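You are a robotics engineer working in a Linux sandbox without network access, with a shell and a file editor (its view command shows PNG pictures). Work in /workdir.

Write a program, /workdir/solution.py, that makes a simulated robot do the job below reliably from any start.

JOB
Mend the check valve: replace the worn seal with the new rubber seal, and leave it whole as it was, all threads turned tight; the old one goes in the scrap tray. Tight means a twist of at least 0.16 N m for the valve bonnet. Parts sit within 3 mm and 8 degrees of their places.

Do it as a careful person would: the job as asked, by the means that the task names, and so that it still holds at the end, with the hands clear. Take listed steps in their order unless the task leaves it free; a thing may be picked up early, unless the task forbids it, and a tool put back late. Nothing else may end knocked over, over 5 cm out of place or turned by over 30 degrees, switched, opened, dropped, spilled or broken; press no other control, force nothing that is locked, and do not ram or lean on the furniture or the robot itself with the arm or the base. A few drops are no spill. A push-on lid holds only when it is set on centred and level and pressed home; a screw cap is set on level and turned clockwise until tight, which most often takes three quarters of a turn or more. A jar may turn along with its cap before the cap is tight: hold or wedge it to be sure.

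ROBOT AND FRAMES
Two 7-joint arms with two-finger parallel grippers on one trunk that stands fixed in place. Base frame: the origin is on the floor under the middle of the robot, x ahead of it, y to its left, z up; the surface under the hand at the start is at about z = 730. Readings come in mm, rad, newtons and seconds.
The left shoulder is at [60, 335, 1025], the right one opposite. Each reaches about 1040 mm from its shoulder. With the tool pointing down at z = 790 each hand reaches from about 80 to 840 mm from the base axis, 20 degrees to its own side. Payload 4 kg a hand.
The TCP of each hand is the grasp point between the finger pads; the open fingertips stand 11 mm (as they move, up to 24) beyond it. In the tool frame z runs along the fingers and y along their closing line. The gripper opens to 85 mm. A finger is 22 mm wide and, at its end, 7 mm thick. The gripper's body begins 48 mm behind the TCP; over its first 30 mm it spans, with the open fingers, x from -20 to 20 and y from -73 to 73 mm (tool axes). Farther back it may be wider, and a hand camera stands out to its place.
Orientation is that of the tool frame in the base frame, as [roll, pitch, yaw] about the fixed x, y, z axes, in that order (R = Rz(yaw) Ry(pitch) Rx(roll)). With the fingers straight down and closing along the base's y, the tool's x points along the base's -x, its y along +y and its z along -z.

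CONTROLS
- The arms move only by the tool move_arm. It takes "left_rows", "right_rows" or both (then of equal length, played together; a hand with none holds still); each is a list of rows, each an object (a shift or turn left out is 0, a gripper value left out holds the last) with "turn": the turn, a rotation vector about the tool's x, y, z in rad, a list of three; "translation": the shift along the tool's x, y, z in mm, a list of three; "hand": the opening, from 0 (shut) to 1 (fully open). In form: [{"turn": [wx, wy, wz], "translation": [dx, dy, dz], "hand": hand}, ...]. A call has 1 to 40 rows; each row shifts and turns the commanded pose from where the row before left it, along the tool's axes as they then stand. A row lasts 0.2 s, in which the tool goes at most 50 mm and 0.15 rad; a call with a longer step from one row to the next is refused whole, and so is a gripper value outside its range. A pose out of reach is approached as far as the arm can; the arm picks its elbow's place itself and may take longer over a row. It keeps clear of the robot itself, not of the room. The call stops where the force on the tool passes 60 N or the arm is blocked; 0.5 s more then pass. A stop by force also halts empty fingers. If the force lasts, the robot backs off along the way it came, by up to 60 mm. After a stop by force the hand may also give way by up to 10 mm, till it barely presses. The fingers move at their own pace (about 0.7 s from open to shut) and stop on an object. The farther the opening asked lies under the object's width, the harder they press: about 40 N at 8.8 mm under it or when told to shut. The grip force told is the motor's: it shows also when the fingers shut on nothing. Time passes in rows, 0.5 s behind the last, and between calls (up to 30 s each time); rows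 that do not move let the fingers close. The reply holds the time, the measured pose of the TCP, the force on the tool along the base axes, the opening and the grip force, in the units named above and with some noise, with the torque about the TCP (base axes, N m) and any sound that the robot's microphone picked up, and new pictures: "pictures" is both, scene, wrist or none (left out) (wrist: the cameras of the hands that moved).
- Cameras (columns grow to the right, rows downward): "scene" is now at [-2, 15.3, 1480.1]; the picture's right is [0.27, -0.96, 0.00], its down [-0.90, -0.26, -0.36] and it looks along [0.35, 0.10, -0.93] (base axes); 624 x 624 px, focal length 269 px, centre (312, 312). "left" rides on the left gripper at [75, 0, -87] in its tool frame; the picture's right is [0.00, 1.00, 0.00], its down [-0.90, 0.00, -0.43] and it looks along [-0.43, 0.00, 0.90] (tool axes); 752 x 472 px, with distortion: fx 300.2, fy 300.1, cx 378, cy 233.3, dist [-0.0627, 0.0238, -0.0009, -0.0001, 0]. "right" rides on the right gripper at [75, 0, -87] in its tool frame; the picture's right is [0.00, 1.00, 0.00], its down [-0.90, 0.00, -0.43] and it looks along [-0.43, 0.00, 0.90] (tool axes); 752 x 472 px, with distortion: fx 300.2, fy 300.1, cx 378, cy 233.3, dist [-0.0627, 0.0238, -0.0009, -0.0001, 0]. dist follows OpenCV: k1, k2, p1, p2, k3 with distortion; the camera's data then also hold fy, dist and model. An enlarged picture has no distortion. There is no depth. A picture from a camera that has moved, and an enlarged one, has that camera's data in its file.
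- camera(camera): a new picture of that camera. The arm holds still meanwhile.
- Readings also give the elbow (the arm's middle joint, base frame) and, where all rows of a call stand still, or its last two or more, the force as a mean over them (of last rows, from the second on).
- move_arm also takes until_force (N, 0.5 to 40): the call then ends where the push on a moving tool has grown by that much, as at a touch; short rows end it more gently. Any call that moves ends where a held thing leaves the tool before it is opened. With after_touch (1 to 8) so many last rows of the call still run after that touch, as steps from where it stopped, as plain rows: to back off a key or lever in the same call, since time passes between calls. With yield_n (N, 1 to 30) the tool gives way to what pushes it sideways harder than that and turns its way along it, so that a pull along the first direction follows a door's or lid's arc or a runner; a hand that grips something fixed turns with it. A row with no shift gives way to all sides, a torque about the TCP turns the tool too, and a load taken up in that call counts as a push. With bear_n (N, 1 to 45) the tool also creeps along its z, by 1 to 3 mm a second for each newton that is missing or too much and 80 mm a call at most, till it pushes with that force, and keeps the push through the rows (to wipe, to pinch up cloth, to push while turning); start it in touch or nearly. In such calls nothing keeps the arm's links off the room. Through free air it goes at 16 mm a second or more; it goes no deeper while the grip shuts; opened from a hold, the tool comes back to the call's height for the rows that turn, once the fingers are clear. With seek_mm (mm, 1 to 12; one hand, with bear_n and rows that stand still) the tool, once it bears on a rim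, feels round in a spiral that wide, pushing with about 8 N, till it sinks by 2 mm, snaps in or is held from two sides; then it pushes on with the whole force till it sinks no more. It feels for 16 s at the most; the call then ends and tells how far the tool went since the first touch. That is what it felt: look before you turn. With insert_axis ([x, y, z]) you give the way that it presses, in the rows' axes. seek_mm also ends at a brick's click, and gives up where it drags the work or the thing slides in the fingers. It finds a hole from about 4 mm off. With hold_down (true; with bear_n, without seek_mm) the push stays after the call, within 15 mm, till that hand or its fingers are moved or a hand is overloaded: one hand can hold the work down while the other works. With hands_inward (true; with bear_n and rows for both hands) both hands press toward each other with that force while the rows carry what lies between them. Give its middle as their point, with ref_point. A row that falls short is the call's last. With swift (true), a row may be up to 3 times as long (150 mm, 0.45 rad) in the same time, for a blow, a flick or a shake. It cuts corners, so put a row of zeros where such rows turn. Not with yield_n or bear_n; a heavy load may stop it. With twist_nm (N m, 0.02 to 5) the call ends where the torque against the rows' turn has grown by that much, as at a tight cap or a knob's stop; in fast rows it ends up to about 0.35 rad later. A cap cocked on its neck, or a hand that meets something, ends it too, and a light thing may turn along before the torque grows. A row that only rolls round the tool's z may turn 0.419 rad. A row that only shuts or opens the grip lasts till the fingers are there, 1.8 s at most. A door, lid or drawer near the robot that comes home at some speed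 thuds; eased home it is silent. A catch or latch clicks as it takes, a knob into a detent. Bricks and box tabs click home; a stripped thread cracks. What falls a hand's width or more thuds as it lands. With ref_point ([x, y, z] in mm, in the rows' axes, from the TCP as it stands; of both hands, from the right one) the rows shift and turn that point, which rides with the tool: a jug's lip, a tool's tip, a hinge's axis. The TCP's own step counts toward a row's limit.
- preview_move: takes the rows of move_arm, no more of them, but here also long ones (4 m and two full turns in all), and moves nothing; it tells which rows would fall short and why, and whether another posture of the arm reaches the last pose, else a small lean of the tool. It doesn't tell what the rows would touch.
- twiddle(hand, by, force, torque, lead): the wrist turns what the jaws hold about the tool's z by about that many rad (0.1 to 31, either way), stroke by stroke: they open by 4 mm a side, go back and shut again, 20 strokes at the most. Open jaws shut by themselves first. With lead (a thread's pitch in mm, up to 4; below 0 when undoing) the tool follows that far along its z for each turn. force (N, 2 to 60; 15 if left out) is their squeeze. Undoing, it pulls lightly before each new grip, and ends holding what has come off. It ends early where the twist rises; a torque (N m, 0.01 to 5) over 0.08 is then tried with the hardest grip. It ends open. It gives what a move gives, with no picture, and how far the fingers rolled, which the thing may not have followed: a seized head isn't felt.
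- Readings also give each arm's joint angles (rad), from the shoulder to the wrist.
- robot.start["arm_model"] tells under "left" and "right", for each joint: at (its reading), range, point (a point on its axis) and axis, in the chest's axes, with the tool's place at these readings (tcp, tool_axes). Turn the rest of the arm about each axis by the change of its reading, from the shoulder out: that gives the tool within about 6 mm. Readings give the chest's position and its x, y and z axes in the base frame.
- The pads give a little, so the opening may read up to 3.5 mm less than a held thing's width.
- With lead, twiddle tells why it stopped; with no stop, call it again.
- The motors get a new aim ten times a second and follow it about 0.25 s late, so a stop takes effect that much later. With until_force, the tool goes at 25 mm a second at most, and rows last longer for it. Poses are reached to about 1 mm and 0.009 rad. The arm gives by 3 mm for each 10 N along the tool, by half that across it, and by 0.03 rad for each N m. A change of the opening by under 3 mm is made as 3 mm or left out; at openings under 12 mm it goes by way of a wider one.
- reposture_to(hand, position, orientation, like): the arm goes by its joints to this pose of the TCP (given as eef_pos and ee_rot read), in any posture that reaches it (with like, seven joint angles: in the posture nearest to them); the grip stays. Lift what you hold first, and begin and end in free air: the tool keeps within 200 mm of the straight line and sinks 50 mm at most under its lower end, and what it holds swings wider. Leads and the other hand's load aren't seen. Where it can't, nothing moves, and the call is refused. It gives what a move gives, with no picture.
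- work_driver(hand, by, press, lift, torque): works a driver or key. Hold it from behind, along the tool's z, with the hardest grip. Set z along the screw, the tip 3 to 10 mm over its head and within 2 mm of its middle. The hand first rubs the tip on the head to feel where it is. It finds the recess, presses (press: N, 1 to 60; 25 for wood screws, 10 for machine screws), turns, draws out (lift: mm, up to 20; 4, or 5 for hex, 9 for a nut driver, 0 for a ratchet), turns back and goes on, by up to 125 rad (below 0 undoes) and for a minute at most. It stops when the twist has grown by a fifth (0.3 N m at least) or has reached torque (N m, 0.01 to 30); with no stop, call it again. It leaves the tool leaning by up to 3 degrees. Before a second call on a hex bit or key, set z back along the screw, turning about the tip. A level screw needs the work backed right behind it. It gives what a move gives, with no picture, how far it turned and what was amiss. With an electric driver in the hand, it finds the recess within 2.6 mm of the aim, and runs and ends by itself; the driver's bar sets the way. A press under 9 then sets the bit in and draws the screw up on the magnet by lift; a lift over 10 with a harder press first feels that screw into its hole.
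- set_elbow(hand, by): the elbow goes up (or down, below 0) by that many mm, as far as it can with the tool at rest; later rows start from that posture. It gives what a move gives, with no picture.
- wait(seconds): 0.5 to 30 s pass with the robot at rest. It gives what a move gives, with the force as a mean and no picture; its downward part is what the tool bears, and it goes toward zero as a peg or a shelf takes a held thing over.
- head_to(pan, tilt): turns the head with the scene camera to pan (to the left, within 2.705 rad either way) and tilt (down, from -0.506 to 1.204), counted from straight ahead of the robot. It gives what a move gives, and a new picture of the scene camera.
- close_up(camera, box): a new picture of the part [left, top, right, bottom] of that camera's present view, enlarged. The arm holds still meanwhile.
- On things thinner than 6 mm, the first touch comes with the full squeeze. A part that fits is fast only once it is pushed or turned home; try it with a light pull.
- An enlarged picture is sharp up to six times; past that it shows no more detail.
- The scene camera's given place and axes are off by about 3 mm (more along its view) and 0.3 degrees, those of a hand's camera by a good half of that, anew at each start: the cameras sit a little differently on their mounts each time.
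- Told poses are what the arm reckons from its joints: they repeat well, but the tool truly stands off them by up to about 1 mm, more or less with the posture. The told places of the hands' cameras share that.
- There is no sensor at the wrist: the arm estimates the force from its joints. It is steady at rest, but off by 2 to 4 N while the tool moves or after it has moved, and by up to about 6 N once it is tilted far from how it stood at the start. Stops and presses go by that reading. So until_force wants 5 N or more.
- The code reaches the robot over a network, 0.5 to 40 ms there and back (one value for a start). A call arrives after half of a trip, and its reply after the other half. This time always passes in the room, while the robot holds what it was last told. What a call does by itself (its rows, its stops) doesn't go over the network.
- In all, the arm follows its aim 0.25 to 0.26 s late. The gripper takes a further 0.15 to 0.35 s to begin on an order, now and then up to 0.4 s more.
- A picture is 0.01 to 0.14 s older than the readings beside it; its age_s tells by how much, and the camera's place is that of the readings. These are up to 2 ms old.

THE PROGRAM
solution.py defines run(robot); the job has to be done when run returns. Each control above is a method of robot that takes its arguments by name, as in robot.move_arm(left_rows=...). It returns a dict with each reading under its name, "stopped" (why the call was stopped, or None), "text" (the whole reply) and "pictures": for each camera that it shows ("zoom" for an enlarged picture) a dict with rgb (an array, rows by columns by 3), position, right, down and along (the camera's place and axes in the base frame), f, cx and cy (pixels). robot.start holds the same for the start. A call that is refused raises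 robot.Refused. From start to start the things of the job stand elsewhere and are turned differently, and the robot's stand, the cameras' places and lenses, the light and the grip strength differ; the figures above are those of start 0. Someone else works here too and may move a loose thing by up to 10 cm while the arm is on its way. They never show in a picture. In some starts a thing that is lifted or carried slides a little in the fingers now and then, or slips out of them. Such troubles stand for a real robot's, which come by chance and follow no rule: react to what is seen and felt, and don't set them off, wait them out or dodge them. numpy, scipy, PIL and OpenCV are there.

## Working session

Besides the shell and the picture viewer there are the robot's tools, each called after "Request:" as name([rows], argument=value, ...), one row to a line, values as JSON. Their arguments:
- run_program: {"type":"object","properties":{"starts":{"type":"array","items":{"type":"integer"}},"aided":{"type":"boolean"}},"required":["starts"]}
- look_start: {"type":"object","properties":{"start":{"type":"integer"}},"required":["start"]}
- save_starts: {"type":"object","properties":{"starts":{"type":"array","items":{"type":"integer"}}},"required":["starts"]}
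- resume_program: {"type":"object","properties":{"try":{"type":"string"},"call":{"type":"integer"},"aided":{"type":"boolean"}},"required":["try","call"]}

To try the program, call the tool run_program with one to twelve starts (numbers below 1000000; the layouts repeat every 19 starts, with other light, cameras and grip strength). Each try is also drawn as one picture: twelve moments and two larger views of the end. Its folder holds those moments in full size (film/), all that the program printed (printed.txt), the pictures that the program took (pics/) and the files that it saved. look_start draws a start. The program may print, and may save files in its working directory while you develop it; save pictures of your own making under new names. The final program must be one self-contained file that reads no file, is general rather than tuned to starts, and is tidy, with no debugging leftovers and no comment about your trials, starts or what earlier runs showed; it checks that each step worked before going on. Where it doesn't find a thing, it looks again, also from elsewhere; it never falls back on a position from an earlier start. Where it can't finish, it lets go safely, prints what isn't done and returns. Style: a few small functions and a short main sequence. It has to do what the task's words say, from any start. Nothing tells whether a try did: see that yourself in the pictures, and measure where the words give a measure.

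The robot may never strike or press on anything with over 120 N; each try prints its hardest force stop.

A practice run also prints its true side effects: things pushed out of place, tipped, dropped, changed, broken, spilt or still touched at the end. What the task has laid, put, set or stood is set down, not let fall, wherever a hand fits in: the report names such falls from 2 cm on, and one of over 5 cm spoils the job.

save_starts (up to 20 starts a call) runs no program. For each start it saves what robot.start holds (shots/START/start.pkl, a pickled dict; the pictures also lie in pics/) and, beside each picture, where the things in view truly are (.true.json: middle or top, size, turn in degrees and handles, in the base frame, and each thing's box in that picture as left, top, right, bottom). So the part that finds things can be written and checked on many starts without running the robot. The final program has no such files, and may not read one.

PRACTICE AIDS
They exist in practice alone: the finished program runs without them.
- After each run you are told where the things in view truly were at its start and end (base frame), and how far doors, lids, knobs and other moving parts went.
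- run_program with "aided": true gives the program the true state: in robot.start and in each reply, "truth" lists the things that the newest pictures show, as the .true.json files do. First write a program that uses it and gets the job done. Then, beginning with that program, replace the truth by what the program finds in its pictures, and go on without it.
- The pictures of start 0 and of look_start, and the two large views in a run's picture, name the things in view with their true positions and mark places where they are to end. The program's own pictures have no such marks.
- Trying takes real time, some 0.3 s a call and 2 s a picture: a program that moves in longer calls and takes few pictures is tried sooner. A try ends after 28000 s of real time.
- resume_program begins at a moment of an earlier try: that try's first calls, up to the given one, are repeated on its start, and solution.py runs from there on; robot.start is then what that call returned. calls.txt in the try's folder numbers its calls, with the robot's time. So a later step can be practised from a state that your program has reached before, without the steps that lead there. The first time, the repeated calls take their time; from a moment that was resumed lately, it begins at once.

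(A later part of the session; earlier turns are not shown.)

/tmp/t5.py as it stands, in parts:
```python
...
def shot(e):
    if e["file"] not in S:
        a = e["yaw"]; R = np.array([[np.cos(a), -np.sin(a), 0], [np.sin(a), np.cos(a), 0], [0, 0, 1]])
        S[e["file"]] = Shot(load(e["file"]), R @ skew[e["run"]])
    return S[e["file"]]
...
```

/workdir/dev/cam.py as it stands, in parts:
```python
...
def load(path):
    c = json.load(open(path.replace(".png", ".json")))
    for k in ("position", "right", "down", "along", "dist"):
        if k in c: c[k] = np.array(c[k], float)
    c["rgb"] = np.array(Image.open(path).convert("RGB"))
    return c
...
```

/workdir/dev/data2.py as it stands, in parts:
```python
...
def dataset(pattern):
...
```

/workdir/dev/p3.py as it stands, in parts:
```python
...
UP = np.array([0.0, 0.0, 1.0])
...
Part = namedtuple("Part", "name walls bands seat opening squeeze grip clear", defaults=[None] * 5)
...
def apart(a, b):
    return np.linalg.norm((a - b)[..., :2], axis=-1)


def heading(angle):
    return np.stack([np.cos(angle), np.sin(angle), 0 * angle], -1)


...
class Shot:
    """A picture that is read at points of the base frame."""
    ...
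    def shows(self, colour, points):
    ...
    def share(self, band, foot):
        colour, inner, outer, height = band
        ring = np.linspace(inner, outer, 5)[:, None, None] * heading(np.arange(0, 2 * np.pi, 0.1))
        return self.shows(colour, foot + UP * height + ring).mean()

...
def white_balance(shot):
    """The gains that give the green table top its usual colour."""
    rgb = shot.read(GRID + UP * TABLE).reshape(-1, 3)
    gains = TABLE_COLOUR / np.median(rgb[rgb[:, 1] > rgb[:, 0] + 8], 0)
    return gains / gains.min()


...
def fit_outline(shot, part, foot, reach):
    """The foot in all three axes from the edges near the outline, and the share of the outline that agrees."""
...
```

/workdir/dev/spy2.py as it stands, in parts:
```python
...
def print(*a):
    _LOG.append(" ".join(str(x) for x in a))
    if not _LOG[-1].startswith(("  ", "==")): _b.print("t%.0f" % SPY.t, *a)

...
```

Request:
run_program(starts=[100,211,203,110,105,220,221,222,223,224,225,226], aided=true)

```text
start 100: the program ran to its end; ended at 217 s after 193 calls; force stops 0; side effects: none; picture: runs/027_start100/film.png
truly, at the start (base frame, mm): rubber seal middle [518.0, -149.0, 734.0], turned -77.0 degrees; valve spring middle [510.0, -50.0, 830.0], turned -90.0 degrees; valve bonnet middle [510.0, -50.0, 827.0], turned -90.0 degrees; scrap top [500.0, 150.0, 734.0], turned -90.0 degrees; scrap tray middle [500.0, 150.0, 744.0], turned -90.0 degrees; check valve leaflet middle [741.0, 0.0, 863.0], turned -89.0 degrees
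truly, at the end (base frame, mm): rubber seal middle [518.0, -149.0, 734.0], turned -77.0 degrees; valve disc middle [510.0, -50.0, 816.0], turned -21.0 degrees; valve spring middle [510.0, -49.0, 830.0], turned -9.0 degrees; valve bonnet middle [393.0, -110.0, 770.0], turned 27.0 degrees; worn seal middle [510.0, -50.0, 802.0], turned -90.0 degrees; scrap top [500.0, 150.0, 734.0], turned -90.0 degrees; check valve leaflet middle [741.0, 0.0, 863.0], turned -89.0 degrees; scrap tray middle [500.0, 150.0, 744.0], turned -90.0 degrees; press lid middle [644.0, -366.0, 759.0], turned 4.0 degrees
t217 Setback: the disc is not to be seen

start 211: the program ran to its end; ended at 438 s after 378 calls; force stops 0; side effects: none; picture: runs/027_start211/film.png
truly, at the start (base frame, mm): rubber seal middle [412.0, -141.0, 734.0], turned -168.0 degrees; valve spring middle [410.0, 0.0, 830.0], turned -90.0 degrees; valve bonnet middle [410.0, 0.0, 827.0], turned -90.0 degrees; scrap top [400.0, 200.0, 734.0], turned -90.0 degrees; check valve leaflet middle [632.0, 82.0, 863.0], turned -89.0 degrees; scrap tray middle [400.0, 200.0, 744.0], turned -90.0 degrees; press lid middle [544.0, -316.0, 759.0], turned 4.0 degrees
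truly, at the end (base frame, mm): rubber seal middle [412.0, -141.0, 734.0], turned -168.0 degrees; valve disc middle [410.0, 0.0, 816.0], turned -12.0 degrees; valve spring middle [409.0, 1.0, 830.0], turned -5.0 degrees; valve bonnet middle [318.0, -92.0, 770.0], turned 34.0 degrees; worn seal middle [410.0, 1.0, 802.0], turned -90.0 degrees; scrap top [400.0, 200.0, 734.0], turned -90.0 degrees; scrap tray middle [400.0, 200.0, 744.0], turned -90.0 degrees; check valve leaflet middle [632.0, 82.0, 863.0], turned -89.0 degrees; press lid middle [544.0, -316.0, 759.0], turned 4.0 degrees; hinge pin middle [510.0, -465.0, 737.0], turned 104.0 degrees
t236 Setback: the fingers are empty

start 203: the program ran to its end; ended at 440 s after 369 calls; force stops 0; side effects: none; picture: runs/027_start203/film.png
truly, at the start (base frame, mm): rubber seal middle [449.0, -56.0, 734.0], turned -129.0 degrees; valve spring middle [510.0, 0.0, 830.0], turned -90.0 degrees; valve bonnet middle [510.0, 0.0, 827.0], turned -90.0 degrees; scrap top [500.0, 200.0, 734.0], turned -90.0 degrees; scrap tray middle [500.0, 200.0, 744.0], turned -90.0 degrees; check valve leaflet middle [680.0, 39.0, 863.0], turned -87.0 degrees; press lid middle [644.0, -316.0, 759.0], turned 4.0 degrees
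truly, at the end (base frame, mm): rubber seal middle [449.0, -56.0, 734.0], turned -129.0 degrees; valve disc middle [509.0, 0.0, 816.0], turned -94.0 degrees; valve spring middle [508.0, -1.0, 830.0], turned -92.0 degrees; valve bonnet middle [391.0, 60.0, 770.0], turned 32.0 degrees; worn seal middle [510.0, 1.0, 802.0], turned -90.0 degrees; scrap top [500.0, 200.0, 734.0], turned -90.0 degrees; scrap tray middle [500.0, 200.0, 744.0], turned -90.0 degrees; check valve leaflet middle [680.0, 39.0, 863.0], turned -87.0 degrees

start 110: the program ran to its end; ended at 370 s after 311 calls; force stops 0; side effects: cv bonnet is still touched; picture: runs/027_start110/film.png
truly, at the start (base frame, mm): rubber seal middle [440.0, -114.0, 734.0], turned 116.0 degrees; valve spring middle [510.0, 50.0, 830.0], turned -90.0 degrees; valve bonnet middle [510.0, 50.0, 827.0], turned -90.0 degrees; scrap top [500.0, 250.0, 734.0], turned -90.0 degrees; scrap tray middle [500.0, 250.0, 744.0], turned -90.0 degrees; check valve leaflet middle [691.0, 69.0, 863.0], turned -86.0 degrees
truly, at the end (base frame, mm): rubber seal middle [440.0, -114.0, 734.0], turned 116.0 degrees; valve disc middle [510.0, 50.0, 816.0], turned 67.0 degrees; valve spring middle [510.0, 50.0, 830.0], turned 65.0 degrees; valve bonnet middle [403.0, -19.0, 770.0], turned 31.0 degrees; worn seal middle [510.0, 51.0, 802.0], turned -90.0 degrees; scrap top [500.0, 250.0, 734.0], turned -90.0 degrees; scrap tray middle [500.0, 250.0, 744.0], turned -90.0 degrees; check valve leaflet middle [691.0, 69.0, 863.0], turned -86.0 degrees; press lid middle [644.0, -266.0, 759.0], turned 4.0 degrees; hinge pin middle [610.0, -415.0, 737.0], turned 103.0 degrees
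t344 Setback: the fingers are empty
t355 Setback: the fingers are empty
t370 Setback: something is in the way under the bonnet

start 105: the program ran to its end; ended at 452 s after 395 calls; force stops 0; side effects: none; picture: runs/027_start105/film.png
truly, at the start (base frame, mm): rubber seal middle [447.0, -92.0, 734.0], turned 49.0 degrees; valve spring middle [460.0, 0.0, 830.0], turned -90.0 degrees; valve bonnet middle [460.0, 0.0, 827.0], turned -90.0 degrees; scrap top [450.0, 200.0, 734.0], turned -90.0 degrees; scrap tray middle [450.0, 200.0, 744.0], turned -90.0 degrees; press lid middle [594.0, -316.0, 759.0], turned 4.0 degrees; check valve leaflet middle [694.0, 49.0, 863.0], turned -86.0 degrees
truly, at the end (base frame, mm): rubber seal middle [447.0, -92.0, 734.0], turned 49.0 degrees; valve disc middle [461.0, 0.0, 816.0], turned 30.0 degrees; valve spring middle [461.0, 0.0, 830.0], turned 26.0 degrees; valve bonnet middle [339.0, -48.0, 770.0], turned 34.0 degrees; worn seal middle [460.0, 1.0, 802.0], turned -90.0 degrees; scrap top [450.0, 200.0, 734.0], turned -90.0 degrees; scrap tray middle [450.0, 200.0, 744.0], turned -90.0 degrees; check valve leaflet middle [694.0, 49.0, 863.0], turned -86.0 degrees; press lid middle [594.0, -316.0, 759.0], turned 4.0 degrees
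t162 Setback: the disc does not go down

start 220: the program ran to its end; ended at 428 s after 369 calls; force stops 0; side effects: none; picture: runs/027_start220/film.png
truly, at the start (base frame, mm): rubber seal middle [497.0, -85.0, 734.0], turned -58.0 degrees; valve spring middle [460.0, 50.0, 830.0], turned -90.0 degrees; valve bonnet middle [460.0, 50.0, 827.0], turned -90.0 degrees; scrap top [450.0, 250.0, 734.0], turned -90.0 degrees; press lid middle [594.0, -266.0, 759.0], turned 4.0 degrees; hinge pin middle [560.0, -415.0, 737.0], turned 103.0 degrees; check valve leaflet middle [679.0, 115.0, 863.0], turned -83.0 degrees; scrap tray middle [450.0, 250.0, 744.0], turned -90.0 degrees; hinge pin middle [560.0, -470.0, 737.0], turned 103.0 degrees
truly, at the end (base frame, mm): rubber seal middle [497.0, -85.0, 734.0], turned -58.0 degrees; valve disc middle [459.0, 50.0, 816.0], turned 45.0 degrees; valve spring middle [459.0, 50.0, 830.0], turned 45.0 degrees; valve bonnet middle [355.0, 128.0, 770.0], turned 28.0 degrees; worn seal middle [460.0, 51.0, 802.0], turned -90.0 degrees; scrap top [450.0, 250.0, 734.0], turned -90.0 degrees; scrap tray middle [450.0, 250.0, 744.0], turned -90.0 degrees; check valve leaflet middle [679.0, 115.0, 863.0], turned -83.0 degrees

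start 221: the program ran to its end; ended at 432 s after 369 calls; force stops 0; side effects: none; picture: runs/027_start221/film.png
truly, at the start (base frame, mm): rubber seal middle [453.0, -190.0, 734.0], turned 77.0 degrees; valve spring middle [460.0, -50.0, 830.0], turned -90.0 degrees; valve bonnet middle [460.0, -50.0, 827.0], turned -90.0 degrees; scrap top [450.0, 150.0, 734.0], turned -90.0 degrees; scrap tray middle [450.0, 150.0, 744.0], turned -90.0 degrees; check valve leaflet middle [647.0, -7.0, 863.0], turned -80.0 degrees; press lid middle [594.0, -366.0, 759.0], turned 4.0 degrees
truly, at the end (base frame, mm): rubber seal middle [453.0, -190.0, 734.0], turned 77.0 degrees; valve disc middle [460.0, -50.0, 816.0], turned 77.0 degrees; valve spring middle [460.0, -48.0, 830.0], turned 77.0 degrees; valve bonnet middle [349.0, 22.0, 770.0], turned 30.0 degrees; worn seal middle [460.0, -50.0, 802.0], turned -90.0 degrees; scrap top [450.0, 150.0, 734.0], turned -90.0 degrees; scrap tray middle [450.0, 150.0, 744.0], turned -90.0 degrees; check valve leaflet middle [647.0, -7.0, 863.0], turned -80.0 degrees

start 222: the program ran to its end; ended at 470 s after 392 calls; force stops 0; side effects: none; picture: runs/027_start222/film.png
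truly, at the start (base frame, mm): rubber seal middle [449.0, -56.0, 734.0], turned -129.0 degrees; valve spring middle [510.0, 0.0, 830.0], turned -90.0 degrees; valve bonnet middle [510.0, 0.0, 827.0], turned -90.0 degrees; scrap top [500.0, 200.0, 734.0], turned -90.0 degrees; scrap tray middle [500.0, 200.0, 744.0], turned -90.0 degrees; check valve leaflet middle [680.0, 38.0, 863.0], turned -87.0 degrees; press lid middle [644.0, -316.0, 759.0], turned 4.0 degrees
truly, at the end (base frame, mm): rubber seal middle [449.0, -56.0, 734.0], turned -129.0 degrees; valve disc middle [510.0, 0.0, 816.0], turned -112.0 degrees; valve spring middle [511.0, -1.0, 830.0], turned -117.0 degrees; valve bonnet middle [393.0, 60.0, 770.0], turned 34.0 degrees; worn seal middle [510.0, 0.0, 802.0], turned -90.0 degrees; scrap top [500.0, 200.0, 734.0], turned -90.0 degrees; scrap tray middle [500.0, 200.0, 744.0], turned -90.0 degrees; check valve leaflet middle [680.0, 38.0, 863.0], turned -87.0 degrees
t159 Setback: the fingers are empty
t244 Setback: the fingers are empty

start 223: the program ran to its end; ended at 424 s after 369 calls; force stops 0; side effects: none; picture: runs/027_start223/film.png
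truly, at the start (base frame, mm): rubber seal middle [386.0, -134.0, 734.0], turned 10.0 degrees; valve spring middle [460.0, 0.0, 830.0], turned -90.0 degrees; valve bonnet middle [460.0, 0.0, 827.0], turned -90.0 degrees; scrap top [450.0, 200.0, 734.0], turned -90.0 degrees; press lid middle [594.0, -316.0, 759.0], turned 4.0 degrees; check valve leaflet middle [644.0, 75.0, 863.0], turned -92.0 degrees; scrap tray middle [450.0, 200.0, 744.0], turned -90.0 degrees
truly, at the end (base frame, mm): rubber seal middle [386.0, -134.0, 734.0], turned 10.0 degrees; valve disc middle [461.0, 0.0, 816.0], turned 113.0 degrees; valve spring middle [461.0, 1.0, 830.0], turned 109.0 degrees; valve bonnet middle [354.0, 78.0, 770.0], turned 31.0 degrees; worn seal middle [460.0, 0.0, 802.0], turned -90.0 degrees; scrap top [450.0, 200.0, 734.0], turned -90.0 degrees; scrap tray middle [450.0, 200.0, 744.0], turned -90.0 degrees; check valve leaflet middle [644.0, 75.0, 863.0], turned -92.0 degrees

start 224: the program ran to its end; ended at 431 s after 369 calls; force stops 0; side effects: none; picture: runs/027_start224/film.png
truly, at the start (base frame, mm): rubber seal middle [440.0, -114.0, 734.0], turned 116.0 degrees; valve spring middle [510.0, 50.0, 830.0], turned -90.0 degrees; valve bonnet middle [510.0, 50.0, 827.0], turned -90.0 degrees; scrap top [500.0, 250.0, 734.0], turned -90.0 degrees; scrap tray middle [500.0, 250.0, 744.0], turned -90.0 degrees; check valve leaflet middle [691.0, 69.0, 863.0], turned -86.0 degrees
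truly, at the end (base frame, mm): rubber seal middle [440.0, -114.0, 734.0], turned 116.0 degrees; valve disc middle [510.0, 50.0, 816.0], turned 46.0 degrees; valve spring middle [509.0, 50.0, 830.0], turned 44.0 degrees; valve bonnet middle [389.0, 19.0, 770.0], turned 29.0 degrees; worn seal middle [510.0, 50.0, 802.0], turned -90.0 degrees; scrap top [500.0, 250.0, 734.0], turned -90.0 degrees; scrap tray middle [500.0, 250.0, 744.0], turned -90.0 degrees; check valve leaflet middle [691.0, 69.0, 863.0], turned -86.0 degrees; press lid middle [644.0, -266.0, 759.0], turned 4.0 degrees

start 225: the program ran to its end; ended at 408 s after 351 calls; force stops 1, the hardest at 60 N; side effects: cv bonnet is still touched; picture: runs/027_start225/film.png
truly, at the start (base frame, mm): rubber seal middle [340.0, -300.0, 734.0], turned 36.0 degrees; valve spring middle [460.0, -100.0, 830.0], turned -90.0 degrees; valve bonnet middle [460.0, -100.0, 827.0], turned -90.0 degrees; scrap top [450.0, 100.0, 734.0], turned -90.0 degrees; check valve leaflet middle [636.0, -31.0, 863.0], turned -93.0 degrees; scrap tray middle [450.0, 100.0, 744.0], turned -90.0 degrees; press lid middle [594.0, -416.0, 759.0], turned 4.0 degrees
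truly, at the end (base frame, mm): rubber seal middle [340.0, -300.0, 734.0], turned 36.0 degrees; valve disc middle [461.0, -100.0, 816.0], turned -88.0 degrees; valve spring middle [461.0, -100.0, 830.0], turned -90.0 degrees; valve bonnet middle [404.0, -218.0, 770.0], turned 32.0 degrees; worn seal middle [460.0, -99.0, 802.0], turned -90.0 degrees; scrap top [450.0, 100.0, 734.0], turned -90.0 degrees; press lid middle [594.0, -416.0, 759.0], turned 4.0 degrees; check valve leaflet middle [636.0, -31.0, 863.0], turned -93.0 degrees; scrap tray middle [450.0, 100.0, 744.0], turned -90.0 degrees; hinge pin middle [560.0, -565.0, 737.0], turned 104.0 degrees; hinge pin middle [560.0, -620.0, 737.0], turned 104.0 degrees
t332 Setback: the hand was held up on its way
t335 Setback: the fingers are empty
t392 Setback: something is in the way under the bonnet
t400 Setback: something is in the way under the bonnet
t408 Setback: something is in the way under the bonnet

start 226: the program ran to its end; ended at 434 s after 369 calls; force stops 0; side effects: none; picture: runs/027_start226/film.png
truly, at the start (base frame, mm): rubber seal middle [401.0, -21.0, 734.0], turned 13.0 degrees; valve spring middle [410.0, 100.0, 830.0], turned -90.0 degrees; valve bonnet middle [410.0, 100.0, 827.0], turned -90.0 degrees; scrap top [400.0, 300.0, 734.0], turned -90.0 degrees; check valve leaflet middle [604.0, 141.0, 863.0], turned -83.0 degrees; scrap tray middle [400.0, 300.0, 744.0], turned -90.0 degrees
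truly, at the end (base frame, mm): rubber seal middle [401.0, -21.0, 734.0], turned 13.0 degrees; valve disc middle [410.0, 100.0, 816.0], turned 68.0 degrees; valve spring middle [410.0, 100.0, 830.0], turned 67.0 degrees; valve bonnet middle [289.0, 146.0, 770.0], turned 30.0 degrees; worn seal middle [410.0, 101.0, 802.0], turned -90.0 degrees; scrap top [400.0, 300.0, 734.0], turned -90.0 degrees; scrap tray middle [400.0, 300.0, 744.0], turned -90.0 degrees; check valve leaflet middle [604.0, 141.0, 863.0], turned -83.0 degrees
```

```bash
cd /workdir && cat > dev/ctx.sh <<'E'
#!/bin/bash
# ctx.sh run pattern before after
grep -B${3:-8} -A${4:-0} -m${5:-9} "$2" runs/$1/log.txt | sed -E 's/ j7 \S+//; s/ Tz\S+//; s/stopped in row ([0-9]+) \(right hand\): /STOP\1 /; s/the force on the tool changed by as much as was asked.*/touch/; s/; cp is now the measured one//' | cut -c1-170
E
chmod +x dev/ctx.sh; echo 100; grep -n "fit disc" runs/027_start100/log.txt | tail -22 | head -8;  echo 211; dev/ctx.sh 027_start211 ^Setback 9; echo 110; dev/ctx.sh 027_start110 ^Setback 14; echo 105; dev/ctx.sh 027_start105 "^Setback" 34
```

```text
100
289:      > fit disc guess [614.4  31.2 730. ] -> [617.7   9.6 738. ] q0.17 col0.48
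291:      > fit disc guess [474.7 -58.3 730. ] -> [492.5 -68.  729.9] q0.20 col0.65
295:      > fit disc guess [448.4  11.2 730. ] -> [462.8  -6.  730. ] q0.05 col0.95
297:      > fit disc guess [549.4 -50.  730. ] -> [532.  -46.7 733.9] q0.32 col0.95
299:      > fit disc guess [ 633.8 -174.7  730. ] -> [ 640.1 -176.   729.2] q0.18 col1.00
301:      > fit disc guess [634.2  73.8 730. ] -> [646.9  57.4 732.3] q0.18 col0.86
305:      > fit disc guess [537.9  70.  730. ] -> [538.8  75.5 729.2] q0.17 col0.99
307:      > fit disc guess [ 537.3 -174.2  730. ] -> [ 524.6 -156.8  726.8] q0.22 col0.34
211
  [192] close_up  
      > fit disc guess [4.106e+02 5.000e-01 8.070e+02] -> [4.108e+02 5.000e-01 8.088e+02] q0.80 col1.00
  [193] mv  t227.0 p[410.6, 0.9, 907.9] yaw0.00 F[2.9, -0.8, 2.9] w51.9/0.0 
  [194] mv {'until_force': 12} t230.8 p[411.2, 0.4, 830.6] yaw0.00 F[2.4, 0.9, 0.3] w51.9/0.0 
  [195] mv  t232.7 p[411.4, 0.4, 830.8] yaw0.00 F[2.3, 1.0, 0.5] w35.1/42.0 
  [196] mv  t234.3 p[410.7, 0.3, 876.3] yaw0.00 F[1.9, 0.7, -0.2] w24.4/0.0 STOP4 the held thing left the tool
        ~ valve disc [409.0, 0.0, 816.0] yaw -20.0 tilt 0 [807.0, 825.0] 
  [197] mv  t235.4 p[410.7, 0.3, 876.3] yaw0.00 F[1.9, 0.7, -0.1] w28.1/0.1 
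  [198] mv  t236.3 p[410.6, -0.3, 913.2] yaw-0.00 F[2.3, 1.1, 1.3] w28.1/0.1 
Setback: the fingers are empty
110
      > fit bonnet guess [510.   50.2 793. ] -> [510.4  50.6 792.3] q0.95 col1.00
  [281] mv  t332.6 p[510.2, 49.5, 912.7] yaw-0.00 F[1.7, 1.1, 0.9] w71.8/0.1 
== move bonnet park
  [282] mv  t333.7 p[510.2, 49.5, 912.7] yaw-0.00 F[1.8, 1.0, 0.8] w85.1/0.1 
  [283] mv  t334.5 p[510.2, 49.8, 907.4] yaw-0.00 F[1.7, 0.1, 0.2] w85.1/0.1 
  [284] close_up  
      > fit bonnet guess [510.   50.2 793. ] -> [510.2  50.5 792.4] q0.94 col1.00
  [285] mv  t335.4 p[510.1, 51.0, 908.1] yaw-0.00 F[1.6, -0.7, 0.0] w85.1/0.1 
  [286] mv {'until_force': 12} t338.7 p[510.6, 50.6, 837.9] yaw-0.00 F[0.6, -0.2, -0.7] w85.1/0.0 
  [287] mv  t340.0 p[510.8, 49.6, 838.0] yaw-0.01 F[-1.2, -2.2, 0.1] w58.5/30.0 
  [288] mv  t341.6 p[510.7, 51.1, 908.3] yaw-0.01 F[1.5, 1.2, -0.7] w45.2/0.0 STOP6 the held thing left the tool
        ~ valve bonnet [510.0, 50.0, 833.0] yaw 29.0 tilt 0 [793.0, 874.0] 
  [289] mv  t342.8 p[510.5, 51.2, 908.4] yaw-0.01 F[1.8, 0.1, -0.4] w45.2/0.0 
  [290] mv  t343.5 p[510.4, 51.1, 913.2] yaw-0.01 F[1.3, -0.8, -0.4] w45.2/0.0 
Setback: the fingers are empty
== move bonnet park
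  [291] mv  t344.8 p[510.5, 51.1, 913.2] yaw-0.01 F[1.4, -0.9, -0.3] w85.1/0.1 
  [292] mv  t345.6 p[510.6, 51.3, 908.0] yaw0.00 F[0.5, -1.2, 0.7] w85.1/0.0 
  [293] close_up  
      > fit bonnet guess [510.5  51.2 793. ] -> [510.1  50.2 792.4] q0.96 col1.00
  [294] mv  t346.5 p[510.9, 50.2, 908.1] yaw0.00 F[0.5, -1.4, -0.1] w85.1/0.1 
  [295] mv {'until_force': 12} t350.1 p[510.1, 50.0, 836.8] yaw0.00 F[1.6, 1.1, -0.4] w85.1/0.1 
  [296] mv  t351.6 p[510.3, 49.5, 837.2] yaw0.00 F[1.7, -1.7, 1.1] w58.1/29.8 
  [297] mv  t353.4 p[510.0, 50.6, 905.9] yaw0.00 F[0.6, 0.2, -0.4] w45.2/0.0 STOP6 the held thing left the tool
  [298] mv  t354.5 p[510.0, 50.5, 905.8] yaw0.00 F[0.8, 0.1, -0.5] w45.2/0.1 
  [299] mv  t355.2 p[509.9, 50.9, 913.4] yaw0.00 F[0.7, 1.4, 0.3] w45.2/0.1 
Setback: the fingers are empty
--
  [304] mv {'until_force': 12} t361.5 p[510.1, 50.5, 837.6] yaw0.00 F[1.6, -1.1, 0.4] w85.1/0.1 
  [305] mv  t362.7 p[510.5, 49.5, 837.6] yaw0.00 F[1.3, -3.3, 1.4] w58.1/29.9 
  [306] mv  t364.6 p[509.9, 50.4, 908.3] yaw0.01 F[0.2, 0.7, -2.7] w58.1/29.7 
        ~ valve bonnet [513.0, 51.0, 883.0] yaw 30.0 tilt 2 [842.0, 925.0] rel [  3.1   0.6 -25.3]
  [307] mv  t365.7 p[440.5, 50.7, 908.6] yaw0.00 F[2.2, 1.0, -5.4] w58.1/29.4 
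        ~ valve spring [510.0, 50.0, 830.0] yaw 65.0 tilt 0 [816.0, 844.0] 
        ~ valve bonnet [444.0, 51.0, 883.0] yaw 31.0 tilt 6 [839.0, 927.0] rel [  3.5   0.3 -25.6]
  [308] camera  
  [309] mv  t367.1 p[400.5, -20.4, 908.8] yaw-0.01 F[0.5, 1.3, -2.7] w58.1/29.9 
        ~ valve bonnet [404.0, -20.0, 884.0] yaw 30.0 tilt 6 [840.0, 928.0] rel [  3.5   0.4 -24.8]
  [310] mv  t368.7 p[399.8, -20.0, 806.5] yaw-0.00 F[0.8, 0.1, -4.0] w58.1/29.7 
        ~ valve bonnet [403.0, -19.0, 781.0] yaw 30.0 tilt 6 [737.0, 825.0] rel [  3.2   1.  -25.5]
  [311] mv {'until_force': 8} t370.3 p[400.3, -19.4, 795.7] yaw-0.01 F[0.8, 0.8, -1.7] w58.1/29.7 STOP5 touch
        ~ valve bonnet [403.0, -19.0, 770.0] yaw 31.0 tilt 0 [730.0, 811.0] rel [  2.7   0.4 -25.7]
Setback: something is in the way under the bonnet
105
        ~ valve spring [347.0, 43.0, 875.0] yaw -123.0 tilt 0 [861.0, 889.0] rel [-0.1  0.1 -1.2]
  [112] mv  t148.0 p[460.7, 0.8, 876.0] yaw0.00 F[0.6, 1.2, -1.2] w35.1/21.4 
        ~ valve disc [461.0, 1.0, 861.0] yaw -158.0 tilt 0 [852.0, 870.0] rel [  0.3   0.2 -15. ]
        ~ valve spring [461.0, 1.0, 875.0] yaw -158.0 tilt 0 [861.0, 889.0] rel [ 0.3  0.2 -1. ]
  [113] mv {'until_force': 10} t148.9 p[460.3, 1.1, 867.6] yaw0.01 F[0.9, 1.2, 1.2] w35.1/20.6 
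        ~ valve disc [460.0, 1.0, 853.0] yaw -158.0 tilt 0 [844.0, 862.0] rel [ -0.3  -0.1 -14.6]
        ~ valve spring [460.0, 1.0, 867.0] yaw -158.0 tilt 0 [853.0, 881.0] rel [-0.3 -0.1 -0.6]
  [114] close_up  
      > fit disc guess [460.3   1.1 843.1] -> [460.6   1.5 843.7] q0.58 col0.99
  [115] mv  t149.7 p[460.3, 1.1, 867.9] yaw0.00 F[1.0, 1.2, 1.2] w35.1/21.2 
  [116] mv {'until_force': 10} t151.4 p[460.1, 1.2, 855.3] yaw0.01 F[0.3, 0.4, 0.7] w35.1/21.2 STOP6 touch
        ~ valve disc [460.0, 1.0, 840.0] yaw -158.0 tilt 0 [831.0, 849.0] rel [ -0.1  -0.2 -15.3]
        ~ valve spring [460.0, 1.0, 854.0] yaw -158.0 tilt 0 [840.0, 868.0] rel [-0.1 -0.2 -1.3]
  [117] mv  t152.3 p[460.4, 0.7, 876.0] yaw0.00 F[-0.1, 1.8, -1.2] w35.1/21.4 
        ~ valve disc [460.0, 1.0, 861.0] yaw -158.0 tilt 0 [852.0, 870.0] rel [ -0.4   0.3 -15. ]
        ~ valve spring [460.0, 1.0, 875.0] yaw -158.0 tilt 0 [861.0, 889.0] rel [-0.4  0.3 -1. ]
  [118] mv  t153.4 p[390.4, 0.7, 876.2] yaw0.00 F[2.1, -0.6, -0.7] w35.1/21.6 
        ~ valve disc [391.0, 0.0, 861.0] yaw -158.0 tilt 0 [852.0, 870.0] rel [  0.6  -0.7 -15.2]
        ~ valve spring [391.0, 1.0, 875.0] yaw -158.0 tilt 0 [861.0, 889.0] rel [ 0.6  0.3 -1.2]
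  [119] camera  
  [120] mv  t154.6 p[344.5, 37.6, 876.5] yaw0.00 F[2.4, -0.2, -0.9] w35.1/21.2 
        ~ valve disc [345.0, 37.0, 861.0] yaw -158.0 tilt 0 [852.0, 871.0] rel [  0.5  -0.6 -15.5]
        ~ valve spring [345.0, 38.0, 875.0] yaw -158.0 tilt 0 [861.0, 889.0] rel [ 0.5  0.4 -1.5]
  [121] mv  t155.9 p[343.9, 37.8, 786.0] yaw0.00 F[0.8, 1.7, 1.3] w35.1/21.5 
        ~ valve disc [344.0, 38.0, 771.0] yaw -158.0 tilt 0 [762.0, 780.0] rel [  0.1   0.2 -15. ]
        ~ valve spring [344.0, 38.0, 785.0] yaw -158.0 tilt 0 [771.0, 799.0] rel [ 0.1  0.2 -1. ]
  [122] mv {'until_force': 8} t158.2 p[344.2, 38.0, 753.9] yaw0.00 F[1.4, 0.4, 3.8] w35.1/21.4 
        ~ valve disc [344.0, 38.0, 739.0] yaw -158.0 tilt 0 [730.0, 748.0] rel [ -0.2   0.  -14.9]
        ~ valve spring [344.0, 38.0, 753.0] yaw -158.0 tilt 0 [739.0, 767.0] rel [-0.2  0.  -0.9]
  [123] mv  t159.5 p[344.1, 37.5, 752.6] yaw0.00 F[1.4, 0.8, 2.4] w52.5/0.1 
  [124] mv  t161.0 p[344.0, 38.3, 877.7] yaw0.00 F[1.0, 1.9, -0.5] w52.5/0.1 
  [125] close_up  
      > fit disc guess [344.  38. 730.] -> [344.6  38.6 730.8] q0.82 col0.99
  [126] mv  t161.7 p[344.0, 38.0, 907.6] yaw0.00 F[-0.3, 2.0, -0.3] w52.5/0.0 
Setback: the disc does not go down
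```

```bash
cd /workdir && echo 100; grep -n "== move disc park" runs/027_start100/log.txt | tail -1; dev/ctx.sh 027_start100 "== move disc park" 4 8 | tail -14;  echo 222; dev/ctx.sh 027_start222 ^Setback 7; echo 225; dev/ctx.sh 027_start225 "^Setback" 16 0 3
```

```text
100
279:== move disc park
--
  [153] mv  t198.4 p[510.9, -50.0, 883.4] yaw-0.00 F[0.5, 0.7, 0.0] w52.5/0.2 
  [154] close_up  
      > fit disc guess [510.4 -50.  807. ] -> [509.9 -50.  807.3] q0.70 col0.97
  [155] mv  t199.2 p[509.8, -50.5, 913.3] yaw-0.00 F[0.4, 0.6, 1.0] w52.5/0.1 
== move disc park
  [156] mv  t200.0 p[510.1, -49.9, 907.3] yaw-0.00 F[0.1, 1.1, 1.1] w52.5/0.0 
  [157] close_up  
      > fit disc guess [510.4 -50.  807. ] -> [506.3 -49.9 804.6] q0.43 col0.97
  [158] camera  
  [159] close_up  
      > fit disc guess [434.2   1.8 730. ] -> [455.5 -17.4 730.4] q0.07 col0.84
  [160] close_up  
      > fit disc guess [ 613.8 -129.2  730. ] -> [ 621.7 -109.7  734.6] q0.18 col0.49
222
        ~ valve disc [510.0, -1.0, 855.0] yaw -112.0 tilt 3 [845.0, 865.0] rel [  0.9  -0.2 -21.2]
        ~ valve spring [512.0, -1.0, 869.0] yaw -118.0 tilt 3 [854.0, 884.0] rel [ 2.9 -0.2 -7.2]
  [113] mv {'until_force': 10} t156.1 p[509.5, -0.4, 874.9] yaw0.00 F[-0.1, -1.0, 0.5] w28.0/0.6 STOP1 the held thing left the tool
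        ~ valve disc [510.0, 0.0, 816.0] yaw -109.0 tilt 0 [807.0, 825.0] 
        ~ valve spring [510.0, 0.0, 830.0] yaw -109.0 tilt 0 [816.0, 844.0] rel [  0.5   0.4 -44.9]
  [114] mv  t157.2 p[509.4, -0.5, 875.2] yaw0.00 F[-0.1, -1.0, 0.5] w28.0/0.1 
  [115] mv  t158.9 p[508.8, 0.4, 911.8] yaw0.01 F[0.5, 0.9, 0.3] w28.0/0.0 
Setback: the fingers are empty
--
  [189] mv  t240.1 p[506.2, -150.7, 754.5] yaw-0.00 F[0.5, -0.3, 1.3] w35.2/22.6 
        ~ valve spring [507.0, -152.0, 753.0] yaw -111.0 tilt 0 [739.0, 767.0] rel [ 0.8 -1.3 -1.5]
  [190] mv  t241.3 p[506.0, -151.5, 842.2] yaw-0.00 F[0.7, 1.1, -0.6] w27.6/0.0 STOP4 the held thing left the tool
        ~ valve disc [513.0, -151.0, 739.0] yaw -119.0 tilt 0 [730.0, 748.0] 
        ~ valve spring [515.0, -151.0, 753.0] yaw -120.0 tilt 0 [739.0, 767.0] 
  [191] mv  t242.4 p[506.0, -151.3, 842.0] yaw-0.00 F[0.4, 1.0, -0.3] w27.6/0.1 
  [192] mv  t243.7 p[506.1, -151.2, 913.3] yaw-0.00 F[0.4, 0.7, 0.5] w27.6/0.0 
Setback: the fingers are empty
225
  [277] mv {'until_force': 10} t320.0 p[460.8, -99.9, 838.1] yaw-0.00 F[-1.0, -2.2, -1.3] w58.3/26.7 STOP18 touch
        ~ valve bonnet [460.0, -100.0, 833.0] yaw 28.0 tilt 0 [793.0, 874.0] rel [-0.8 -0.1 -5.1]
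  [278] mv  t321.1 p[460.9, -101.0, 838.1] yaw-0.00 F[-0.7, -0.5, 1.4] w72.0/0.0 
  [279] mv  t322.2 p[460.8, -100.2, 913.5] yaw-0.00 F[0.3, -0.1, 0.1] w72.0/0.1 
  [280] close_up  
      > fit bonnet guess [461.  -99.8 793. ] -> [460.9 -99.9 793.4] q0.93 col1.00
  [281] mv  t322.9 p[460.6, -99.9, 912.6] yaw-0.00 F[0.0, -1.1, 1.0] w72.0/0.1 
== move bonnet park
  [282] mv  t324.5 p[460.6, -99.9, 912.6] yaw-0.00 F[0.0, -0.9, 1.1] w84.7/0.0 
  [283] mv  t325.2 p[460.9, -100.3, 907.4] yaw-0.00 F[-0.4, 0.7, 1.5] w84.7/0.1 
  [284] close_up  
      > fit bonnet guess [461.  -99.8 793. ] -> [461.1 -99.9 793.1] q0.90 col1.00
  [285] mv  t326.1 p[460.9, -100.4, 907.7] yaw-0.01 F[1.1, 0.2, 0.6] w84.7/0.2 
  [286] mv {'until_force': 12} t329.4 p[460.8, -100.0, 837.5] yaw-0.01 F[-1.7, -0.9, -0.1] w84.7/0.2 
  [287] mv  t330.5 p[460.7, -100.0, 837.5] yaw-0.01 F[-1.1, -1.3, 1.9] w58.3/27.2 
  [288] mv  t332.0 p[460.9, -100.2, 876.5] yaw-0.02 F[0.9, -3.3, 17.0] w47.3/5.0 stops so far: 1, the hardest at 60 N | STOP5 the force on the tool passed its limit at 60
Setback: the hand was held up on its way
== move bonnet park
  [289] mv  t333.1 p[459.1, -99.9, 879.8] yaw-0.01 F[-0.5, -0.4, 1.0] w45.1/0.0 stops so far: 1, the hardest at 60 N | STOP3 the held thing left the tool
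        ~ valve bonnet [460.0, -100.0, 833.0] yaw 29.0 tilt 0 [793.0, 874.0] 
  [290] mv  t334.2 p[458.7, -99.8, 879.1] yaw-0.01 F[-0.6, -0.4, 0.9] w45.1/0.1 stops so far: 1, the hardest at 60 N
  [291] mv  t335.1 p[458.4, -99.3, 913.2] yaw-0.01 F[0.0, -0.6, 1.1] w45.1/0.1 stops so far: 1, the hardest at 60 N
Setback: the fingers are empty
--
  [330] close_up  
      > fit bonnet guess [461.  -99.8 793. ] -> [460.9 -99.6 793.1] q0.94 col1.00
  [331] mv  t379.2 p[460.7, -99.9, 908.4] yaw0.00 F[-0.5, -0.6, 0.1] w85.2/0.0 stops so far: 1, the hardest at 60 N
  [332] mv {'until_force': 12} t382.8 p[461.0, -99.2, 837.8] yaw0.00 F[-0.1, -1.2, 0.0] w85.2/0.0 stops so far: 1, the hardest at 60 N
  [333] mv  t383.9 p[460.9, -99.9, 837.9] yaw0.00 F[-0.7, -2.5, 1.2] w58.1/27.4 stops so far: 1, the hardest at 60 N
  [334] mv  t385.6 p[460.7, -99.4, 908.4] yaw0.00 F[0.1, -0.3, -1.6] w57.6/26.5 stops so far: 1, the hardest at 60 N
        ~ valve bonnet [461.0, -99.0, 887.0] yaw 32.0 tilt 1 [847.0, 928.0] rel [  0.3   0.4 -21.4]
  [335] mv  t386.7 p[391.0, -99.8, 908.3] yaw0.00 F[0.1, 0.0, -3.8] w57.6/27.0 stops so far: 1, the hardest at 60 N
        ~ valve bonnet [391.0, -100.0, 887.0] yaw 32.0 tilt 1 [846.0, 928.0] rel [  0.   -0.2 -21.3]
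  [336] camera  
  [337] mv  t388.3 p[405.3, -219.7, 908.7] yaw0.00 F[0.4, 0.0, -3.2] w57.6/27.1 stops so far: 1, the hardest at 60 N
        ~ valve bonnet [406.0, -220.0, 888.0] yaw 32.0 tilt 0 [847.0, 928.0] rel [  0.7  -0.3 -20.7]
  [338] mv  t389.9 p[405.6, -219.4, 806.2] yaw-0.00 F[0.2, 0.9, -3.1] w57.6/26.8 stops so far: 1, the hardest at 60 N
        ~ valve bonnet [406.0, -219.0, 785.0] yaw 32.0 tilt 0 [744.0, 826.0] rel [  0.4   0.4 -21.2]
  [339] mv {'until_force': 8} t391.6 p[405.8, -219.6, 791.5] yaw-0.00 F[0.6, -0.7, -2.4] w57.6/27.1 stops so far: 1, the hardest at 60 N | STOP6 touch
        ~ valve bonnet [406.0, -220.0, 771.0] yaw 32.0 tilt 0 [730.0, 811.0] rel [  0.2  -0.4 -20.5]
Setback: something is in the way under the bonnet
```

```bash
cd /workdir/dev && cat > ly.py <<'E'
import numpy as np, cv2, p3 as P, time
from p3 import UP, heading
from cam import load, top
from PIL import Image
PROFILE=((29,40.5,-22),(23,-22,-40.5))
def lying(shot, middle, PROFILE=PROFILE):
    span = np.arange(-95.0, 96)
    patch = middle + np.stack(np.meshgrid(span, span, 0.0), -1)[:, :, 0]
    seen, eye = np.float32(shot.shows("not table", patch)), shot.eye - middle
    around = np.arange(0, 2 * np.pi, 0.3)[:, None]
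    trials = []
    for angle in np.arange(0, 2 * np.pi, 0.05):
        shape = np.zeros((141, 141), np.uint8)
        for radius, *ends in PROFILE:
            rim = radius * (np.cos(around) * UP + np.sin(around) * heading(angle + np.pi / 2))
            rays = np.concatenate([rim + end * heading(angle) - eye for end in ends])
            cv2.fillConvexPoly(shape, cv2.convexHull(np.int32(eye - rays * eye[2] / rays[:, 2:] + 70.5)[:, :2].copy()), 1)
        band = cv2.dilate(shape, np.ones((9, 9))) - shape
        score = cv2.matchTemplate(seen, np.float32(shape / shape.sum() - band / band.sum()), cv2.TM_CCORR)
        _, match, _, (x, y) = cv2.minMaxLoc(score)
        trials.append((match, angle, x, y))
    match, angle, x, y = max(trials)
    opp=max(t[0] for t in trials if np.cos(t[1]-angle)<0.5)
    return match, angle, patch[y + 70, x + 70], opp
if __name__=="__main__":
    import glob
    fs=sorted(glob.glob("/workdir/runs/026_start100/pics/*_right.png"))
    g=P.white_balance(P.Shot(load(fs[1]),np.zeros(3),np.ones(3)))
    fs=[f for f in fs if int(f.split("/")[-1][:3])>=206][:6]
    for f in fs:
        s=P.Shot(load(f),np.zeros(3),g); t=time.time()
        print(f[-13:], s.eye.round(), lying(s,np.array([400,-60,759.])), round(time.time()-t,2))
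        print("   valve", lying(s,np.array([510,-50,759.]))[0], "tray", lying(s,np.array([500,150,759.]))[0])
    for c in (-18,-20,-22,-24,-26):
        for r in (21.5,23,24.5):
            print(c,r,round(lying(P.Shot(load(fs[0]),np.zeros(3),g),np.array([400,-60,759.]),((29,40.5,c),(r,c,-40.5)))[0],3),end=" | ")
        print()
E
python3 ly.py
```

```text
206_right.png [ 332. -133.  996.] (0.9313735365867615, np.float64(4.8500000000000005), array([397., -70., 759.]), 0.8036910891532898) 0.22
   valve 0.5565012693405151 tray 0.5030925273895264
211_right.png [ 354.  -50. 1168.] (0.9104971289634705, np.float64(4.8500000000000005), array([396., -71., 759.]), 0.7579779624938965) 0.18
   valve 0.6435028910636902 tray 0.4414820671081543
218_right.png [ 254.  -50. 1168.] (0.8952565789222717, np.float64(4.9), array([395., -70., 759.]), 0.7291149497032166) 0.17
   valve 0.608396589756012 tray 0.35436782240867615
222_right.png [ 356. -261. 1168.] (0.9374268054962158, np.float64(4.8500000000000005), array([396., -70., 759.]), 0.8387691974639893) 0.16
   valve 0.6175047159194946 tray 0.5015645623207092
227_right.png [ 355.  110. 1168.] (0.9297549724578857, np.float64(4.9), array([396., -72., 759.]), 0.7629059553146362) 0.17
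   valve 0.6077262163162231 tray 0.44778165221214294
234_right.png [ 444.  -51. 1168.] (0.9353920817375183, np.float64(4.8500000000000005), array([396., -71., 759.]), 0.7851198315620422) 0.19
   valve 0.5790518522262573 tray 0.44787678122520447
-18 21.5 0.905 | -18 23 0.939 | -18 24.5 0.941 | 
-20 21.5 0.907 | -20 23 0.937 | -20 24.5 0.938 | 
-22 21.5 0.914 | -22 23 0.931 | -22 24.5 0.937 | 
-24 21.5 0.913 | -24 23 0.934 | -24 24.5 0.934 | 
-26 21.5 0.914 | -26 23 0.926 | -26 24.5 0.928 | 
```

```bash
cd /workdir/dev && cat > sp.py <<'E'
import numpy as np, p3 as P, collections
from data2 import dataset
from cam import load
D=dataset("/workdir/runs/026_start*")
G={}
cases=[]
for e in D:
    if e["k"]==0: G[e["run"]]=P.white_balance(P.Shot(load(e["file"]),np.zeros(3),np.ones(3)))
    if e.get("part")=="disc" and e["q"]>0.5 and e["foot"][2]<820 and e["tcp"][2]<912:
        cases.append((e,P.Shot(load(e["file"]),np.zeros(3),G[e["run"]])))
print(len(cases))
for walls in (((11.0,28,28,60),(-9.0,28,28,60)),((11.5,27.5,27.5,60),(-9.5,28,28,60)),((12,27,27,60),(-9.5,28,28,60)),((11.5,27,27,60),),((12,27,27,60),),((-9.5,28,28,60),)):
    part=P.Part("spring",walls,(("grey",8,11,28),))
    R=[]
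    for e,s in cases:
        g=e["foot"]+P.UP*9; g[2]=816 if g[2]>780 else 739
        f,q=P.fit_outline(s,part,g,2); R.append([q,f[2]-g[2],P.apart(f,g),s.share(part.bands[0],f)])
    print(walls,np.percentile(R,[0,10,50,90,100],axis=0).T.round(2).tolist())
E
python3 sp.py
```

```text
57
((11.0, 28, 28, 60), (-9.0, 28, 28, 60)) [[0.38, 0.5, 0.6, 0.77, 0.79], [-19.36, -8.8, -2.35, 2.31, 10.56], [0.43, 0.91, 2.27, 4.45, 6.04], [0.75, 0.81, 0.94, 0.97, 0.98]]
((11.5, 27.5, 27.5, 60), (-9.5, 28, 28, 60)) [[0.35, 0.45, 0.53, 0.64, 0.74], [-14.25, -11.03, -3.94, 0.68, 8.79], [0.01, 0.72, 2.08, 5.06, 6.53], [0.71, 0.8, 0.87, 0.99, 1.0]]
((12, 27, 27, 60), (-9.5, 28, 28, 60)) [[0.38, 0.42, 0.5, 0.58, 0.75], [-17.78, -9.14, -3.18, 2.1, 6.96], [0.11, 0.99, 2.19, 3.66, 5.39], [0.72, 0.8, 0.86, 0.92, 1.0]]
((11.5, 27, 27, 60),) [[0.43, 0.52, 0.73, 0.94, 0.98], [-22.19, -12.59, -7.96, -0.96, 4.38], [0.67, 1.37, 3.43, 6.05, 8.87], [0.68, 0.81, 0.95, 0.99, 1.0]]
((12, 27, 27, 60),) [[0.33, 0.47, 0.55, 0.74, 0.95], [-19.54, -13.83, -6.18, -0.78, 2.62], [0.13, 0.9, 2.52, 6.55, 7.27], [0.69, 0.78, 0.89, 0.99, 1.0]]
((-9.5, 28, 28, 60),) [[0.43, 0.48, 0.62, 0.71, 0.77], [-11.85, -5.34, 0.53, 7.96, 9.58], [0.16, 0.92, 2.19, 3.85, 7.29], [0.74, 0.77, 0.83, 0.91, 0.98]]
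```

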